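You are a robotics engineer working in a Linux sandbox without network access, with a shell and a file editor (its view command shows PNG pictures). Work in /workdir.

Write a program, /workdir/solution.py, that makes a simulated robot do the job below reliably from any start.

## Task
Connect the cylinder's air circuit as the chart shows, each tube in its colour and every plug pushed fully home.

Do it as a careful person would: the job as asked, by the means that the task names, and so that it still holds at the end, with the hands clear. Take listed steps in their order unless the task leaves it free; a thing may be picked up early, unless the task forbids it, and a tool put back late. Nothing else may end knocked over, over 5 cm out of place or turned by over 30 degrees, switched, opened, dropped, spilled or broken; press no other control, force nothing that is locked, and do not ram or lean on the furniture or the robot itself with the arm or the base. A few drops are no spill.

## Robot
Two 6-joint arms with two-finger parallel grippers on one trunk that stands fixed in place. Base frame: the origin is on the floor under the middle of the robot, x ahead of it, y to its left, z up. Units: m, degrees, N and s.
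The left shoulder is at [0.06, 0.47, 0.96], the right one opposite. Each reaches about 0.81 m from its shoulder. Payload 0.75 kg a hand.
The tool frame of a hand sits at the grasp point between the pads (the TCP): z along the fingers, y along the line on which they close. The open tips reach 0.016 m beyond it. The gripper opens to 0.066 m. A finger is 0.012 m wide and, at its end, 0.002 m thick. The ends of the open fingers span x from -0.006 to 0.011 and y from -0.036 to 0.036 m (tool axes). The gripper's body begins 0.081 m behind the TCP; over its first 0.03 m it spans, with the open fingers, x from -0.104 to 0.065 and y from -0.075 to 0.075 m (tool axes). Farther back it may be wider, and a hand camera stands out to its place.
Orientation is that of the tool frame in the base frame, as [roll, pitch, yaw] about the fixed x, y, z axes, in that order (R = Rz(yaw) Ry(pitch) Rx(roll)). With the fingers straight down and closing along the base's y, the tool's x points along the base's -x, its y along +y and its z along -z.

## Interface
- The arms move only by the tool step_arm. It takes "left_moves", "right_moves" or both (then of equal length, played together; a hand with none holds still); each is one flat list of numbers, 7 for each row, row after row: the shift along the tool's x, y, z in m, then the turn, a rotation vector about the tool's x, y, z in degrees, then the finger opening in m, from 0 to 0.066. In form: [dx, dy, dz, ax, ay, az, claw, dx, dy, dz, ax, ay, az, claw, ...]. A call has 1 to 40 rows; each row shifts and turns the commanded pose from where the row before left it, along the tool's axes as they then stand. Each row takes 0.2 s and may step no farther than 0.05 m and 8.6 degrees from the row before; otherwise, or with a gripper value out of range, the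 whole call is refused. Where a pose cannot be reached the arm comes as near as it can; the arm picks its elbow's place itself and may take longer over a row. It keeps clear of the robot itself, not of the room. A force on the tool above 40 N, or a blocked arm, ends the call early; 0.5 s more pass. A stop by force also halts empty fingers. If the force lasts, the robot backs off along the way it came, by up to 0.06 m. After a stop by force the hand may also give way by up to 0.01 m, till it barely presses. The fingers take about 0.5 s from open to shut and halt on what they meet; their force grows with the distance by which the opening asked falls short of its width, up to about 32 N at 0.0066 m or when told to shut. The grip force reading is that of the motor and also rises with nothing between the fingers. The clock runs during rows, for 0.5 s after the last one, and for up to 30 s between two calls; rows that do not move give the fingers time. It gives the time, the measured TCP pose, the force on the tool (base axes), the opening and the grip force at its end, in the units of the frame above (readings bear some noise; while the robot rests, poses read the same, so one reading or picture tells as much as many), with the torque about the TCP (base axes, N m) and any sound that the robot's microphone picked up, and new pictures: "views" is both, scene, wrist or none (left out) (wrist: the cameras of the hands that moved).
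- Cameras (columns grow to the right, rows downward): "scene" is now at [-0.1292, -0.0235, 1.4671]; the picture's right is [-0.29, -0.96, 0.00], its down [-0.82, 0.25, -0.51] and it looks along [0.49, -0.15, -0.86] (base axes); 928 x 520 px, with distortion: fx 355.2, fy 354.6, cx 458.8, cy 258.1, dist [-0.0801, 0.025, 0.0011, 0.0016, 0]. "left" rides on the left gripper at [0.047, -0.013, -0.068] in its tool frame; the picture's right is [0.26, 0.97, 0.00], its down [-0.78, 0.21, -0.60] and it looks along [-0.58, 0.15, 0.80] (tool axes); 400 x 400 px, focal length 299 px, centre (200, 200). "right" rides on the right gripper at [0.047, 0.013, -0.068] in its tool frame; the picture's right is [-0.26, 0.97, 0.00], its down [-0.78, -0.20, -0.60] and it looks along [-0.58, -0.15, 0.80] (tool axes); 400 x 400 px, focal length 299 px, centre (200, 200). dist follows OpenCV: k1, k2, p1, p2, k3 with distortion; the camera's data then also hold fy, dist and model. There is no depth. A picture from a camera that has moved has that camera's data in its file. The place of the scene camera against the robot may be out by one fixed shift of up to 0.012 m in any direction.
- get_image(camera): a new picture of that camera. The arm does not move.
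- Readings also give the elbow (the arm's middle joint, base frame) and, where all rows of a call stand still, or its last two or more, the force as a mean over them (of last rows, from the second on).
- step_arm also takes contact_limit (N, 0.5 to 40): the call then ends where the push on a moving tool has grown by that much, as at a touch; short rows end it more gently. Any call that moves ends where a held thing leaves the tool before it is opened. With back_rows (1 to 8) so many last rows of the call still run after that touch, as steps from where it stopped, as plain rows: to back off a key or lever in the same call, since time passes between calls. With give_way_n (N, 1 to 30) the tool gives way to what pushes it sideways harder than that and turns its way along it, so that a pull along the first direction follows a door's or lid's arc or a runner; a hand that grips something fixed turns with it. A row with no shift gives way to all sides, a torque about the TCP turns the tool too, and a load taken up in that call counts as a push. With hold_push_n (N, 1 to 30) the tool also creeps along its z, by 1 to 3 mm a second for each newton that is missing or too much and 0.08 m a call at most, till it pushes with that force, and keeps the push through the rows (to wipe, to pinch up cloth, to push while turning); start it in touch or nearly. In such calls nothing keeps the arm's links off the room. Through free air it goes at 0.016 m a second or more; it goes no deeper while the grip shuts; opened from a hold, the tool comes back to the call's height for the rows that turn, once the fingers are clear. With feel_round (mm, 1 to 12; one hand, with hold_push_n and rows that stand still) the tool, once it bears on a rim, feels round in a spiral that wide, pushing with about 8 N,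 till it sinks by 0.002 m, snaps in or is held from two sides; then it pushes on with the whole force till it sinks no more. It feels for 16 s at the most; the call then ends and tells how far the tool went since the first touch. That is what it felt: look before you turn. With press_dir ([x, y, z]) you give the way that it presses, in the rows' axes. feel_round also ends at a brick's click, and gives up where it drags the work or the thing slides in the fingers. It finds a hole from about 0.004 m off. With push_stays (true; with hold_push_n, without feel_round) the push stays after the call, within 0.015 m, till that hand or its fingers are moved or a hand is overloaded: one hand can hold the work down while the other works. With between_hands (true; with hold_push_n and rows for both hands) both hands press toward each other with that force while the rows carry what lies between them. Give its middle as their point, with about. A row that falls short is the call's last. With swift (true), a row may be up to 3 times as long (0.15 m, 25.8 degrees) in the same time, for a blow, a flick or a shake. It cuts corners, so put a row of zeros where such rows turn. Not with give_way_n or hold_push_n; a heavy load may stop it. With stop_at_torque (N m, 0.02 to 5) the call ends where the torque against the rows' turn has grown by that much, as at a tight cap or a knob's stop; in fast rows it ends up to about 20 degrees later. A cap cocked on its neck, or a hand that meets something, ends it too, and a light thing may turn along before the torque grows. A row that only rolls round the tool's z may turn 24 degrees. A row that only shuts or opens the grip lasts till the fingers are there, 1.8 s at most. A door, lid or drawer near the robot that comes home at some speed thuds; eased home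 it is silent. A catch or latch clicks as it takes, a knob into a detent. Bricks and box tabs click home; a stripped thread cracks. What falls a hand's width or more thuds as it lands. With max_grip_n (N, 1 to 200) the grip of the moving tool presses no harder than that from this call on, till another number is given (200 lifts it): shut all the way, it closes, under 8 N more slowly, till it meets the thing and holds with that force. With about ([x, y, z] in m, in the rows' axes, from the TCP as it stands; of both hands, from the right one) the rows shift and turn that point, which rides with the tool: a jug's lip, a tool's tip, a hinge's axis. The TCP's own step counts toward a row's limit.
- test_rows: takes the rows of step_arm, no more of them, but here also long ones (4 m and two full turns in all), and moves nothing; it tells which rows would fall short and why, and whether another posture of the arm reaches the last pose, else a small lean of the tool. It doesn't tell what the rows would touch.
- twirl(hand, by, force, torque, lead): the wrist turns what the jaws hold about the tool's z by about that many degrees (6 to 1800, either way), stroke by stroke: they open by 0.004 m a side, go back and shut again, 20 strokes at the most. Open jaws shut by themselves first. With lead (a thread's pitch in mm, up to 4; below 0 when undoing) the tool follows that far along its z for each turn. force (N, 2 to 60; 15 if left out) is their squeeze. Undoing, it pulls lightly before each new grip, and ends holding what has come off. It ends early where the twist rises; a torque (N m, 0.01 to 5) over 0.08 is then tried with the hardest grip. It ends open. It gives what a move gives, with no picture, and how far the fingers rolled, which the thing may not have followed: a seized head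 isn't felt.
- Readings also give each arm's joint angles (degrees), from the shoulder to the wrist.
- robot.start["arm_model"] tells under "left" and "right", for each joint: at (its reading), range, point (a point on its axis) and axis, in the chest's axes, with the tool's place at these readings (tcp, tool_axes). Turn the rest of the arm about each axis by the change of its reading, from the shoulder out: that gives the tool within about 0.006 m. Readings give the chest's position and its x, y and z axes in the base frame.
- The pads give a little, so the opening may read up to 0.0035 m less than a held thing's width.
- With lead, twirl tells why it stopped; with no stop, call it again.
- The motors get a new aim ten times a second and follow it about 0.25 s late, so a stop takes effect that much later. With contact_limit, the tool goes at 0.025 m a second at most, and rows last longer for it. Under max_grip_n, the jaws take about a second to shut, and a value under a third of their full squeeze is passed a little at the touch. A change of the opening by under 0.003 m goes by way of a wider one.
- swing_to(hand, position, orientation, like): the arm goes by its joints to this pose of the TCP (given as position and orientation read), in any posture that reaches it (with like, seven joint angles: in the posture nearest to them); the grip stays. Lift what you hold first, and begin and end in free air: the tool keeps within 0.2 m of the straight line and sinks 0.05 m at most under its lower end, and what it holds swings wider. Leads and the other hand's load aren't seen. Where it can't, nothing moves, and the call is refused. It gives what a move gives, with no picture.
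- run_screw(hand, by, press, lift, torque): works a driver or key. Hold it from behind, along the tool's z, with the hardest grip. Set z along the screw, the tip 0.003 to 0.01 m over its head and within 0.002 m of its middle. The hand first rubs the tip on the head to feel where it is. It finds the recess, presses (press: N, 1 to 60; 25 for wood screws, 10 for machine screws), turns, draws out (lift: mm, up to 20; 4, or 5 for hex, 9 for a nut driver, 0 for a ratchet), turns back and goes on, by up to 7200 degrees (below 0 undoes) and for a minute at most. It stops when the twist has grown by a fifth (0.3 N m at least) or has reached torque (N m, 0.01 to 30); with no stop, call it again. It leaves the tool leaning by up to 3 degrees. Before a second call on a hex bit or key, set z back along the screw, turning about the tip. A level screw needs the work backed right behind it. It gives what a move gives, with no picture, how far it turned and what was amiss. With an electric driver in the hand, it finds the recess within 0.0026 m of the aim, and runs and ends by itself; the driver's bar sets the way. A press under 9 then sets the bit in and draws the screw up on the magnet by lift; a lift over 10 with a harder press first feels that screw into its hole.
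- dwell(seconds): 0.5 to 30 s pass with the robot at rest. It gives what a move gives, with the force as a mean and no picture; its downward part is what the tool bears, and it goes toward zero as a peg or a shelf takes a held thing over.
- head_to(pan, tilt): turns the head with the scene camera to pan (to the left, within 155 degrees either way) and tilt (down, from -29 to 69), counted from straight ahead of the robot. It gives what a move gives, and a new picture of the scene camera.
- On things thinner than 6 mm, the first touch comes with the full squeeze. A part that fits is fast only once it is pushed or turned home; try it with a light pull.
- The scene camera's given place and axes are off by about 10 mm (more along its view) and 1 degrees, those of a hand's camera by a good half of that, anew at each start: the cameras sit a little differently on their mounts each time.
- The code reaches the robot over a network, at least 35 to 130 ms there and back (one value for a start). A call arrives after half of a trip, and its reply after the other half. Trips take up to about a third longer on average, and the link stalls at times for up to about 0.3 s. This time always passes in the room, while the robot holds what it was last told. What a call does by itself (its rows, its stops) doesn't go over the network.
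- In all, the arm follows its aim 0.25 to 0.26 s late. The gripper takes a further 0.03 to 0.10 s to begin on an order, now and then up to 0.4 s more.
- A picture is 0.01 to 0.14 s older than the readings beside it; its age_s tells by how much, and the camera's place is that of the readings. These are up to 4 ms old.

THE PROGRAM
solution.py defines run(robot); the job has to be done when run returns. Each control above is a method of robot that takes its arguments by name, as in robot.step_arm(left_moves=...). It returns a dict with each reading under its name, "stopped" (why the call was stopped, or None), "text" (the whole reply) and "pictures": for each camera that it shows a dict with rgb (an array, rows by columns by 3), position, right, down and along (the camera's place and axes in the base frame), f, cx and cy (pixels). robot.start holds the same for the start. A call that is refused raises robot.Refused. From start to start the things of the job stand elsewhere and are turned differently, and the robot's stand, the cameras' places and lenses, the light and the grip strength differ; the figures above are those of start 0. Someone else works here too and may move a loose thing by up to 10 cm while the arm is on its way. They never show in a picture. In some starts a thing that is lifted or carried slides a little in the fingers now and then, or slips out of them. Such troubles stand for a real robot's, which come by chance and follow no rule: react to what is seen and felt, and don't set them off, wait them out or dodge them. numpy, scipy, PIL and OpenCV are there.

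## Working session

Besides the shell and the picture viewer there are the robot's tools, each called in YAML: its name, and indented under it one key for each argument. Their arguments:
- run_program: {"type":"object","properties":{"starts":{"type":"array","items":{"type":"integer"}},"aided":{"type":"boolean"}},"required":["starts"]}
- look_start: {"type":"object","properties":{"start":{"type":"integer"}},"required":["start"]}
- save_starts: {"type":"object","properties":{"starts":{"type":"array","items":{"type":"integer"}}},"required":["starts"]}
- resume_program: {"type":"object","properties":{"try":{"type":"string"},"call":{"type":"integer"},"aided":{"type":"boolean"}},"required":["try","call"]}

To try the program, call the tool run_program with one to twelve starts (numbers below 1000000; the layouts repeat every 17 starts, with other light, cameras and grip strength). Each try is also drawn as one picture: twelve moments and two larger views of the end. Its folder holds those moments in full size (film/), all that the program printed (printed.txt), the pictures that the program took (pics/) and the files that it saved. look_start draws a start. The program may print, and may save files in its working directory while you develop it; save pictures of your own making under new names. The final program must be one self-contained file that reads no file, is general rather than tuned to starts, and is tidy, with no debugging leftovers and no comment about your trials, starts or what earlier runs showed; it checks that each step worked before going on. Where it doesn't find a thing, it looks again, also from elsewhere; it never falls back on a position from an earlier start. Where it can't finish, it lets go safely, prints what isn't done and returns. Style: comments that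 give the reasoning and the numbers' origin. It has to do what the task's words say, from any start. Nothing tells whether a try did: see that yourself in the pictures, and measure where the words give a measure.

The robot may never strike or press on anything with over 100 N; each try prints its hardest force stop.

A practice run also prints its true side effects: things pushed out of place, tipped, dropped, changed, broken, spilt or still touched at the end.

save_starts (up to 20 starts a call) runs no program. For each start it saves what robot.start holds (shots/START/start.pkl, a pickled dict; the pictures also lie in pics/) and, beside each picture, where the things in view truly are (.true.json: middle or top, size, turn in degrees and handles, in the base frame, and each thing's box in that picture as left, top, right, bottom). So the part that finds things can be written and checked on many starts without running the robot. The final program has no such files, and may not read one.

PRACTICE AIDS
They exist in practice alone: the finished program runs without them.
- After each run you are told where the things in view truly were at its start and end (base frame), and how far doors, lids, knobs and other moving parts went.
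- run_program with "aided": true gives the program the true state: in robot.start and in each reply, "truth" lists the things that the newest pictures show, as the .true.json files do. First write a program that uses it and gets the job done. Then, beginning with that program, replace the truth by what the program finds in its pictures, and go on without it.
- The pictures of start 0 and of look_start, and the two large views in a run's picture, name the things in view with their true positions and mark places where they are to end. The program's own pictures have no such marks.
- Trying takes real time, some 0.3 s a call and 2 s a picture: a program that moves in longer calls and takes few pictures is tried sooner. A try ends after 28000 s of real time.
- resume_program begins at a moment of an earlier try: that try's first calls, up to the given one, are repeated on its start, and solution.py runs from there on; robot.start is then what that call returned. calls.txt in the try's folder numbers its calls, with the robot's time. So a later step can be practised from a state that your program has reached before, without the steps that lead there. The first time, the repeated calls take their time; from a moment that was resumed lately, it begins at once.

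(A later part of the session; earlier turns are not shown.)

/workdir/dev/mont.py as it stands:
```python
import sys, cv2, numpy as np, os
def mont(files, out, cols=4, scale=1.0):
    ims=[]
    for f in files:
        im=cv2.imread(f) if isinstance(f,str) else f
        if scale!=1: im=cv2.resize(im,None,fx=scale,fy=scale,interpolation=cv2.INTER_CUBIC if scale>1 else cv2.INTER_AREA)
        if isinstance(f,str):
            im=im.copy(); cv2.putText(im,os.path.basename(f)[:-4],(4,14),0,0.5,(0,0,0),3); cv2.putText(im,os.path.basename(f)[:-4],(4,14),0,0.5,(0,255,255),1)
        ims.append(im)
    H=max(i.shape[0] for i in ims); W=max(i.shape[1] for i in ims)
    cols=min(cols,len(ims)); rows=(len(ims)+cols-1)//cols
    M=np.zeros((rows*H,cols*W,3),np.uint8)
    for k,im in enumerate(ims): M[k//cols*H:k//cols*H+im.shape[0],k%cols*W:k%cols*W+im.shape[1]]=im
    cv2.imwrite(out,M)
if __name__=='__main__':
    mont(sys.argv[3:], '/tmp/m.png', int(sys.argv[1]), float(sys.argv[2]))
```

View /tmp/m.png

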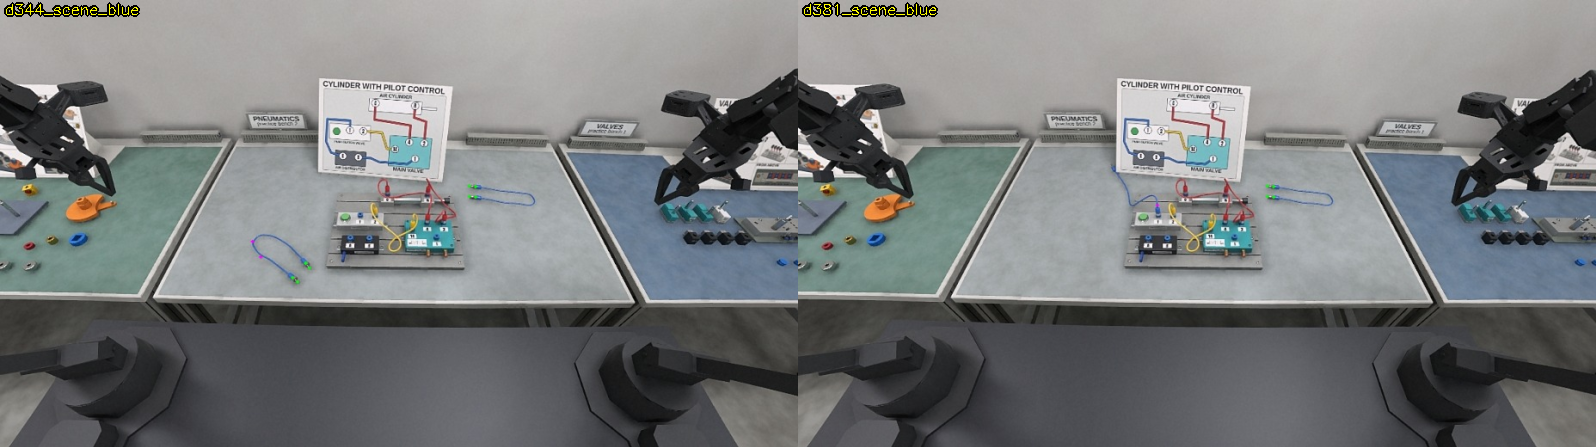

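```bash
cd /workdir/runs/028_start133; sed -n 56,160p dbg.txt | cut -c1-170 | grep -v 'shift\|chart'; ls *.jpg | awk '/^d(1[1-9]|2[0-5])/' | tr '\n' ' '; python3 - <<'EOF'
import cv2,numpy as np
S=[cv2.resize(cv2.imread('d%03d_scene_red.jpg'%n)[170:350,330:600],None,fx=2,fy=2,interpolation=cv2.INTER_CUBIC) for n in (97,120,155)]
top=np.hstack(S)
import glob
W=[cv2.imread(f) for f in sorted(glob.glob('d1[2-4]*_near.jpg'))[:4]]
bot=np.hstack(W); bot=cv2.resize(bot,(top.shape[1],int(400*top.shape[1]/bot.shape[1])))
cv2.imwrite('/tmp/m.png',np.vstack([top,bot]))
EOF
```

```text
 99   grasp ('right', 55, False, 0, 0, 0, 0.026, 0.003)
101   near 1.30 0.49 [ 1.7 -1.5  1.4] yaw -175->-176 pitch 4
106   down [ 0.5 -0.2  1.6] [-10.7  -2.6   8.5]
109   held 0.43 gap 0.0116 ahead 2.4 deep -4.9 y -2.8 slant 63 side 4
111   held 0.28 gap 0.0100 ahead 0.6 deep -26.5 y -8.1 slant 64 side -1
111   held 0.27 gap 0.0100 ahead 7.1 deep -64.3 y -12.8 slant 57 side 8
113   held 0.25 gap 0.0100 ahead 0.4 deep -3.8 y -3.8 slant 66 side 4
113   held 0.24 gap 0.0100 ahead 1.0 deep -27.3 y -7.3 slant 64 side 4
114 !! step_arm t 212.7 stopped: stopped in row 4 (right hand): the held thing left the tool; the commanded pose is now the measured one [([0.4318, -0.2124, 0.8433], [2.5
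114   put down (array([ 140., -331.]), -90) 0.0
114   put down (array([ 140., -331.]), -90) 0.0
120   loose 0.0 (72,293) L 30; 0.0 (21,302) L 30; 0.0 (144,-6)  0; 17.9 (148,-62)  0; 21.3 (136,-82)  0; 23.4 (111,-88)  0;
120 scene red 0.0 (144,-6) 80; 17.9 (148,-62) 40; 21.3 (136,-82) -100; 23.4 (111,-88) 50;
120 MOVE red lay down right M2 16.1 ('right', 90, False, 0, -24, 0, 0.019, 0) [144.5  -6.2  -6.7] None
122   near 0.96 0.27 [ 10.7 -18.7  -8. ] yaw 80->-25 pitch -14
122   grasp ('right', 90, False, 0, 24, -0.019, 0.014, 0.002)
125   near 0.99 0.21 [  5.4 -19.7  19.9] yaw -25->-56 pitch 16
129   loose 0.0 (21,302) L 30; 0.0 (72,293) L 30; 0.0 (144,-8)  0; 19.7 (147,-71)  0; 20.0 (207,-62)  0; 9.4 (144,-151)  0;
129 scene red 0.0 (144,-8) 80; 19.7 (147,-71) -69; 20.0 (207,-62) 180; 9.4 (144,-151) -30;
129 MOVE red lay down right M2 16.1 ('right', 90, False, 0, -24, 0, 0.019, 0) [144.5  -8.2  -6.7] None
131   near 1.01 0.31 [ 10.  -19.2  -6.1] yaw 80->-33 pitch -31
131   grasp ('right', 90, False, 0, 24, 0.0255, 0.014, 0.002)
134   near 0.93 0.41 [-0.3  3.9 -9.9] yaw -33->-36 pitch -34
136 !! step_arm t 282.4 stopped: stopped in row 1 (right hand): the force on the tool passed its limit at 40 N (the readings are from after the stop); the commanded pose 
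138   down [-9.9 28.4 39.1] [-16.1   6.5  26.3]
139   eased [-9.3 26.4 38.7] [-15.5   5.1  22.6]
140 !! step_arm t 287.1 stopped: stopped in row 6 (right hand): the force on the tool passed its limit at 40 N (the readings are from after the stop); the commanded pose 
143   loose 0.0 (72,293) L 30; 0.0 (21,302) L 30; 0.0 (146,-8)  0; 14.6 (207,-61)  0; 24.4 (149,-62)  0; 10.7 (118,-144)  0;
143 scene red 0.0 (146,-8) 70; 14.6 (207,-61) 180; 24.4 (149,-62) 29; 10.7 (118,-144) 170;
143 MOVE red lay down right M2 17.6 ('right', 90, False, 12, -24, 0, 0.019, 0) [146.1  -8.5  -6.7] None
145   near 1.14 0.30 [ 10.5 -21.5  -9.8] yaw 70->-31 pitch -12
145   grasp ('right', 90, False, -12, 24, -0.019, 0.014, 0.002)
146 !! step_arm t 309.0 stopped: stopped in row 27 (right hand): the force on the tool passed its limit at 52 N (the readings are from after the stop); the commanded pose
150   loose 0.0 (18,300) L 30; 0.0 (72,293) L 30; 8.4 (129,-9)  0; 6.2 (261,-83)  0; 25.3 (152,-132)  0; 12.3 (32,344) L 30;
150 scene red 8.4 (129,-9) 140; 6.2 (261,-83) -30; 25.3 (152,-132) -90;
152   loose 0.0 (15,296) L 30; 0.0 (65,286) L 30; 0.0 (222,-157)  0; 6.5 (140,-8)  0; 0.0 (271,-206)  0; 18.6 (19,347)  30;
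152 scene red 0.0 (222,-157) 140; 6.5 (140,-8) 59; 0.0 (271,-206) -50;
155 MOVE red plug in right M2 8.8 ('right', 64, False, 28, 8, 0, 0.026, 0.003) [ 271.4 -206.7  -44.7] None
161   loose 0.0 (18,300) L 30; 0.0 (72,291) L 30; 9.9 (144,-11)  0; 6.1 (261,-83)  0; 25.2 (152,-132)  0; 13.2 (32,344) L 30;
161 scene red 9.9 (144,-11) 59; 6.1 (261,-83) -30; 25.2 (152,-132) -90;
163   loose 0.0 (14,297) L 30; 0.0 (66,287) L 30; 0.0 (218,-153)  0; 4.8 (139,-8)  0; 30.0 (267,-201)  0; 23.0 (69,340)  30;
163 scene red 0.0 (218,-153) 140; 4.8 (139,-8) 59; 30.0 (267,-201) -50;
166 MOVE red lay down right M2 13.1 ('right', 90, False, 0, -24, 0.0255, 0.014, 0.002) [ 218.7 -153.1  -44.7] None
172   loose 0.0 (18,300) L 30; 0.0 (72,293) L 30; 9.0 (129,-9)  0; 7.3 (261,-83)  0; 24.9 (152,-130)  0; 27.3 (140,-63)  0;
172 scene red 9.0 (129,-9) 140; 7.3 (261,-83) -30; 24.9 (152,-130) -90; 27.3 (140,-63) 29;
174   loose 0.0 (14,297) L 30; 0.0 (64,286) L 30; 30.0 (221,-158)  0; 2.4 (138,-5)  0; 30.0 (271,-206)  0; 19.2 (19,348)  30;
174 scene red 30.0 (221,-158) 140; 2.4 (138,-5) 59; 30.0 (271,-206) -50;
176   loose 0.0 (11,293) L 30; 0.0 (63,285) L 30; 22.3 (43,475) L 30; 26.6 (89,462)  30; 27.4 (14,383)  30; 28.0 (74,404)  30;
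176 scene red
181   loose 0.0 (136,-33)  0; 16.7 (206,-22)  0; 24.5 (135,-56)  0; 25.4 (137,-136)  0; 25.6 (125,-119)  0; 26.0 (76,-119)  0;
181 scene red 0.0 (136,-33) -69; 16.7 (206,-22) -170; 24.5 (135,-56) 40; 25.4 (137,-136) -100; 25.6 (125,-119) -90; 26.0 (76,-119) 140;
184 MOVE red plug in right M2 8.8 ('right', 64, False, 28, 8, 0, 0.026, 0.003) [136.7 -33.1  -6.7] None
186   near 1.14 0.41 [ 23.2  -2.7 -21.6] yaw -70->-37 pitch -22
186   grasp ('right', 55, False, 10, 0, 0, 0.026, 0.003)
190   loose 0.0 (72,291) L 30; 0.0 (21,302) L 30; 8.6 (144,-11)  0; 6.1 (261,-83)  0; 25.8 (152,-130)  0; 12.4 (205,-59)  0;
190 scene red 8.6 (144,-11) 59; 6.1 (261,-83) -30; 25.8 (152,-130) -90; 12.4 (205,-59) 160;
192   loose 0.0 (14,297) L 30; 0.0 (65,286) L 30; 30.0 (218,-154)  0; 2.4 (138,-7)  0; 30.0 (270,-198)  0; 18.9 (18,347)  30;
192 scene red 30.0 (218,-154) 140; 2.4 (138,-7) 59; 30.0 (270,-198) -40;
195 MOVE red lay down right M2 17.0 ('right', 75, True, -12, -12, -0.019, 0.014, 0.002) [138.9  -7.1  -6.7] None
197   near 0.96 0.40 [ 23.8 -26.7 -22.6] yaw 60->-36 pitch -21
197   grasp ('right', 75, True, 0, 12, 0, 0.019, 0.002)
199   near 1.08 0.37 [ 11.2   5.5 -17. ] yaw -36->-35 pitch -23
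207   down [-1.4 -0.7 -3.5] [-8.5 -4.3  1.5]
208   missed, gap 0.0
214   loose 0.0 (21,302) L 30; 0.0 (72,293) L 30; 6.3 (129,-11)  0; 1.4 (221,-69)  0; 13.3 (32,344) L 30; 28.3 (149,-129)  0;
214 scene red 6.3 (129,-11) 140; 1.4 (221,-69) 150; 28.3 (149,-129) -90;
216   loose 0.0 (14,297) L 30; 0.0 (64,288) L 30; 0.0 (237,-172)  0; 3.0 (139,-10)  0; 18.5 (24,345) L 30; 23.2 (134,-73)  0;
216 scene red 0.0 (237,-172) -30; 3.0 (139,-10) 59; 23.2 (134,-73) 10;
219 MOVE red plug in right M2 0.7 ('right', 55, False, 10, 0, 0, 0.026, 0.003) [ 237.7 -172.1  -44.7] None
225   loose 0.0 (21,302) L 30; 0.0 (72,293) L 30; 6.0 (129,-11)  0; 1.8 (220,-69)  0; 12.9 (32,344) L 30; 28.9 (139,-78)  0;
225 scene red 6.0 (129,-11) 140; 1.8 (220,-69) 150; 28.9 (139,-78) -80;
225 MOVE red lay down right M2 18.1 ('right', 90, False, 0, -12, 0.0255, 0.014, 0.002) [129.7 -11.2  -6.7] None
226   loose 0.0 (21,302) L 30; 0.0 (72,291) L 30; 36.3 (129,-11)  0; 3.2 (220,-69)  0; 13.8 (32,344) L 30; 29.3 (149,-129)  0;
226 scene red 36.3 (129,-11) 140; 3.2 (220,-69) 150; 29.3 (149,-129) -90;
226 MOVE red lay down right M2 26.3 ('right', 105, True, 12, -24, 0.0255, 0.014, -0.003) [220.6 -69.6 -44.7] None
232   loose 0.0 (18,300) L 30; 0.0 (72,293) L 30; 36.4 (129,-11)  0; 31.2 (220,-69)  0; 12.5 (32,344) L 30; 28.8 (140,-65)  0;
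232 scene red 36.4 (129,-11) 140; 31.2 (220,-69) 150; 28.8 (140,-65) 29;
234   loose 0.0 (14,297) L 30; 0.0 (64,288) L 30; 30.0 (237,-171)  0; 1.1 (142,-10)  0; 18.3 (18,346)  30; 22.8 (132,-72)  0;
234 scene red 30.0 (237,-171) -30; 1.1 (142,-10) 50; 22.8 (132,-72) 10;
237 MOVE red plug in right M2 10.0 ('right', 64, False, -28, -8, 0, 0.026, 0.003) [142.5 -10.   -6.7] None
239   near 1.17 0.42 [ 21.2 -29.8 -21.2] yaw 50->-37 pitch -19
239   grasp ('right', 55, False, 20, 0, 0, 0.026, 0.003)
241   near 1.19 0.45 [  1.2  -2.3 -26.5] yaw -37->-38 pitch -20
248   down [1.5 0.3 6.2] [-2.3  1.   5.5]
249    heard: pop
249   missed, gap 0.0
255 RECHECK R [Way(cost=0.0, hand='right', slant=55, flipped=False)]
261 scene red 0.0 (21,302) -100; 0.0 (72,293) -100; 34.8 (128,-14) 150; 47.9 (216,-65) 40; 20.1 (108,-88) 50; 13.7 (32,344) 70;
d111_notheld.jpg d113_notheld.jpg d120_scene_blue.jpg d120_scene_red.jpg d120_scene_yellow.jpg d122_near.jpg d125_near.jpg d125_notfound.jpg d129_scene_blue.jpg d129_scene_red.jpg d129_scene_yellow.jpg d131_near.jpg d134_near.jpg d143_scene_blue.jpg d143_scene_red.jpg d143_scene_yellow.jpg d145_near.jpg d150_scene_blue.jpg d150_scene_red.jpg d150_scene_yellow.jpg d152_scene_red.jpg d157_notfound.jpg d161_scene_blue.jpg d161_scene_red.jpg d161_scene_yellow.jpg d163_scene_red.jpg d168_notfound.jpg d172_scene_blue.jpg d172_scene_red.jpg d172_scene_yellow.jpg d174_scene_red.jpg d176_scene_red.jpg d181_scene_red.jpg d186_near.jpg d190_scene_blue.jpg d190_scene_red.jpg d190_scene_yellow.jpg d192_scene_red.jpg d197_near.jpg d199_near.jpg d214_scene_blue.jpg d214_scene_red.jpg d214_scene_yellow.jpg d216_scene_red.jpg d221_notfound.jpg d225_scene_blue.jpg d225_scene_red.jpg d225_scene_yellow.jpg d226_scene_blue.jpg d226_scene_red.jpg d226_scene_yellow.jpg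 d228_notfound.jpg d232_scene_blue.jpg d232_scene_red.jpg d232_scene_yellow.jpg d234_scene_red.jpg d239_near.jpg d241_near.jpg d255_scene_blue.jpg d255_scene_red.jpg d255_scene_yellow.jpg d257_notfound.jpg [ WARN:0@0.034] global loadsave.cpp:275 findDecoder imread_('d155_scene_red.jpg'): can't open/read file: check file path/integrity
Traceback (most recent call last):
  File "<stdin>", line 2, in <module>
TypeError: 'NoneType' object is not subscriptable
```

View /tmp/m.png

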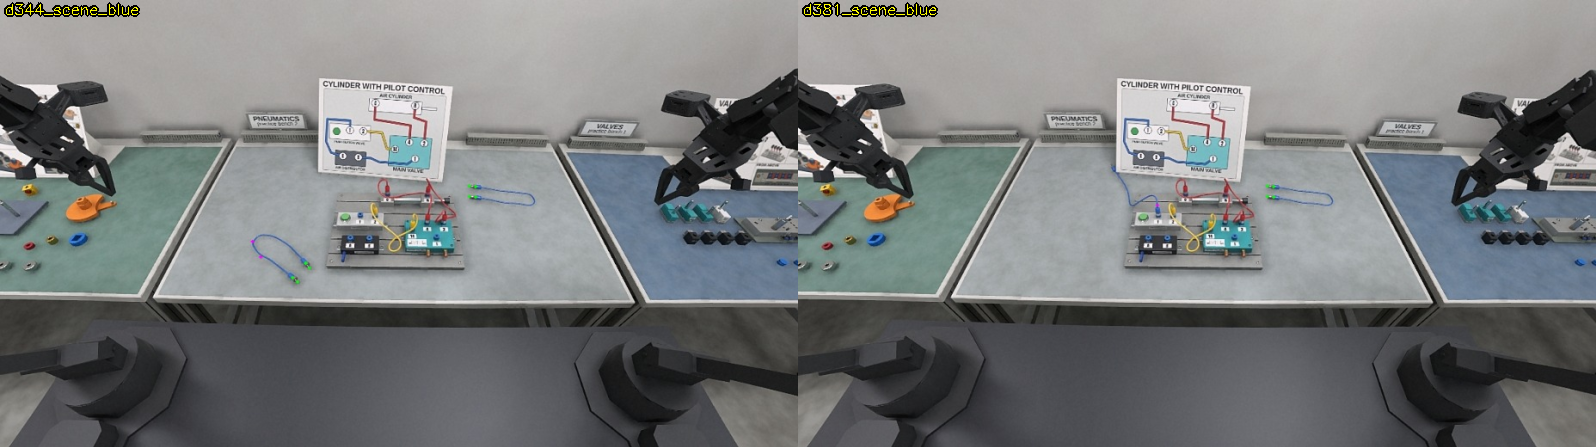

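```bash
cd /workdir/runs/028_start133; python3 - <<'EOF'
import cv2,numpy as np
S=[cv2.resize(cv2.imread('d%03d_scene_red.jpg'%n)[170:350,370:640],None,fx=2,fy=2,interpolation=cv2.INTER_CUBIC) for n in (97,120,255)]
top=np.hstack(S)
W=[cv2.imread(f) for f in ('d111_notheld.jpg','d122_near.jpg','d152_scene_red.jpg','d241_near.jpg')]
bot=np.hstack(W); bot=cv2.resize(bot,(top.shape[1],int(400*top.shape[1]/bot.shape[1])))
cv2.imwrite('/tmp/m.png',np.vstack([top,bot]))
EOF
```

```text
(no output)
```

View /tmp/m.png

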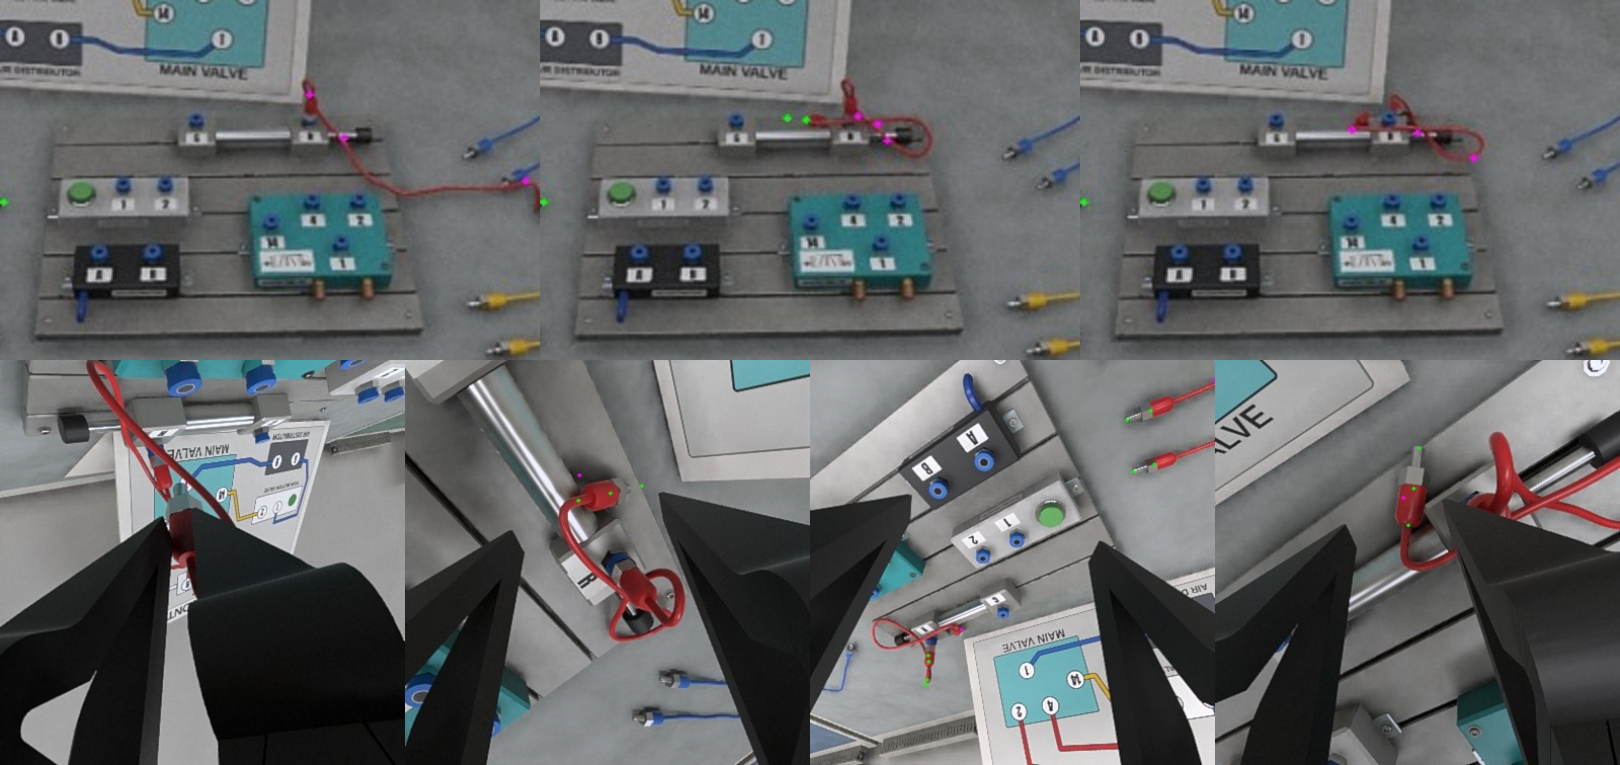

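```bash
cd /workdir; cat dev/tails.py | head -30; python3 dev/tails.py 025 026 027 028 | tail -40; ls dev/exp; cat dev/lib.py | head -40
```

```text
import glob,re,sys,numpy as np,collections
res=collections.defaultdict(list)
for d in sorted(sum((glob.glob('/workdir/runs/%s_start*'%a) for a in sys.argv[1:]),[])):
    site=None; snap=False
    for l in open(d+'/dbg.txt'):
        w=l.split()
        if len(w)<2: continue
        if w[1]=='MOVE':
            m=re.search(r'array\(\[(.*?),(.*?)\]\), (-?\d+)',l); site=m and (float(m[1]),float(m[2]),int(m[3])); key=(w[5],w[6]); snap=False
        if 'snap' in l: snap=True
        if w[1]=='scene' and site and snap:
            c=[tuple(map(float,x)) for x in re.findall(r'([\d.]+) \((-?\d+),(-?\d+)\) (-?\d+);',l)]
            if c:
                b=min(c,key=lambda x:x[0]+np.hypot(x[1]-site[0],x[2]-site[1])/100); e=np.hypot(b[1]-site[0],b[2]-site[1]); a=(b[3]-site[2]+180)%360-180
                res[key].append('%d/%d'%(e,a)+('(%s)'%d.split('start')[1] if e>100 else ''))
            site=None
for k,v in res.items(): print(k,*v)
('right', 'R') 100/-80(113) 70/-80 57/-80 72/-70 69/-80 79/91 48/-50 65/-80 47/-70 28/-70 69/80 49/51 143/-90(133) 62/-70 90/51 83/-70 34/80 73/91 38/-70 69/-60 92/-90 65/-70 85/-70 68/-30 64/-60 48/-70 164/-60(132) 52/-70
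('left', 'C') 36/10 47/10 47/0 25/0 27/10 19/10 40/0 35/10 10/10 37/0 31/10 33/0 30/10 34/0 47/9 41/0 58/10 59/10 15/10 41/0 78/-10 141/-31(127) 30/0 57/0 34/0 60/10 167/-80(122) 22/0 54/0 33/10 22/0
('right', 'M14') 46/10 21/-9 274/81(121) 42/0 133/-60(123) 27/0 14/-9 20/-9 33/10 36/0 130/-49(130) 67/-20 58/10 30/0 21/-9 14/-9 62/-30 88/20 18/-9 37/0 19/-9 39/-9 32/0 22/-9 162/-70(125) 93/10 17/-9 22/-9
('left', 'P1') 49/9 38/10 20/0 26/0 18/9 26/9 12/0 64/0 116/30(126) 46/10 116/40(128) 72/80 86/30 93/30 95/20 96/-10 43/9 64/20 75/-10 24/9 44/0 54/70 7/-11 19/10 73/20 320/90(120) 56/-10 41/0 58/9 9/0 21/0 41/0 74/19
('right', 'M1') 8/-10 6/-10 36/-19 10/-10 22/-10 19/0 60/-20 17/-10 11/1 21/-10 9/1 29/0 34/0 16/-10 8/0 90/-40 14/-10 50/-10 3/-10 25/-20 9/-10 92/-70 13/1 10/-10 19/-10 42/-20 0/0 10/-20 49/0 25/-20 6/1 9/0 7/-10 92/-40
('left', 'R') 88/-9 27/-9 32/0 12/-9
('left', 'P2') 134/-140(122) 30/60 120/60(122) 36/70 101/-109(122) 38/80
('right', 'M2') 83/-60 145/150(127) 60/-89
('right', 'M4') 76/-70 66/-90 66/91
('left', 'A') 216/-150(108)
body.py
data.py
mech.py
rock.py
import glob,os,json,pickle,sys
import numpy as np, cv2
def load_parts(ns):
    for f in sorted(glob.glob('/workdir/dev/parts/*.py')): exec(compile(open(f).read(),f,'exec'),ns)
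def pic(f):
    d=json.load(open(f[:-4]+'.json')); d['rgb']=cv2.imread(f)[...,::-1].copy()
    for k in ('position','right','down','along','dist'):
        if k in d: d[k]=np.array(d[k])
    return d
M14S=[(.481,-.074),(.478,-.057),(.442,-.009),(.425,.069),(.469,.039),(.39,-.018),(.388,-.09),(.378,-.085),(.37,-.005),(.37,-.084),(.46,-.005),(.424,.052),(.378,-.067),(.487,-.106),(.436,-.082),(.363,-.129),(.382,.077)]
def pics(run):
    P=pickle.load(open('/workdir/runs/%s/pics.pkl'%run,'rb'))
    for p in P: p['pic']['rgb']=cv2.imdecode(p['pic'].pop('png'),1); p['run']=run
    return P
def bgr(p): return np.ascontiguousarray(p['rgb'][...,::-1])
def label(im,t):
    im=im.copy(); cv2.putText(im,t,(4,14),0,0.5,(0,0,0),3); cv2.putText(im,t,(4,14),0,0.5,(0,255,255),1); return im
from mont import mont
def calls(run,a,b,h):
    for n,name,kw,r in pickle.load(open('/workdir/runs/%s/log.pkl'%run,'rb')):
        if a<=n<=b: print(n,name,len(kw.get(h+'_moves',[]))//7,r.get('t'),r.get(h+'_position'),r.get(h+'_force'),r.get(h+'_finger_gap'),r.get(h+'_grip_force'),r.get(h+'_joint angles'),r.get('stopped'))

def dots(im,view,pts,col,s=1,r=1):
    for u in view.project(np.asarray(pts).reshape(-1,3)):
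        if np.all(np.abs(u)<5000): cv2.circle(im,tuple(np.round(((u+0.5)*s-0.5)*8).astype(int)),int(r*8),col,-1,cv2.LINE_AA,3)
def mm(v): return (np.asarray(v)*1000).round(1)

def hand_shots(run,side):
    """(call, picture file, last reading) for each get_image of that hand"""
    L=pickle.load(open('/workdir/runs/%s/log.pkl'%run,'rb'))
    fs=sorted(glob.glob('/workdir/runs/%s/pics/*_%s.png'%(run,side)),key=lambda f:int(os.path.basename(f).split('_')[0]))[1:]
    out=[]; last=None
    for n,name,kw,r in L:
        if side+'_position' in r: last=r
        if name=='get_image' and kw['camera']==side: out.append((n,fs[len(out)],last))
    return out
```

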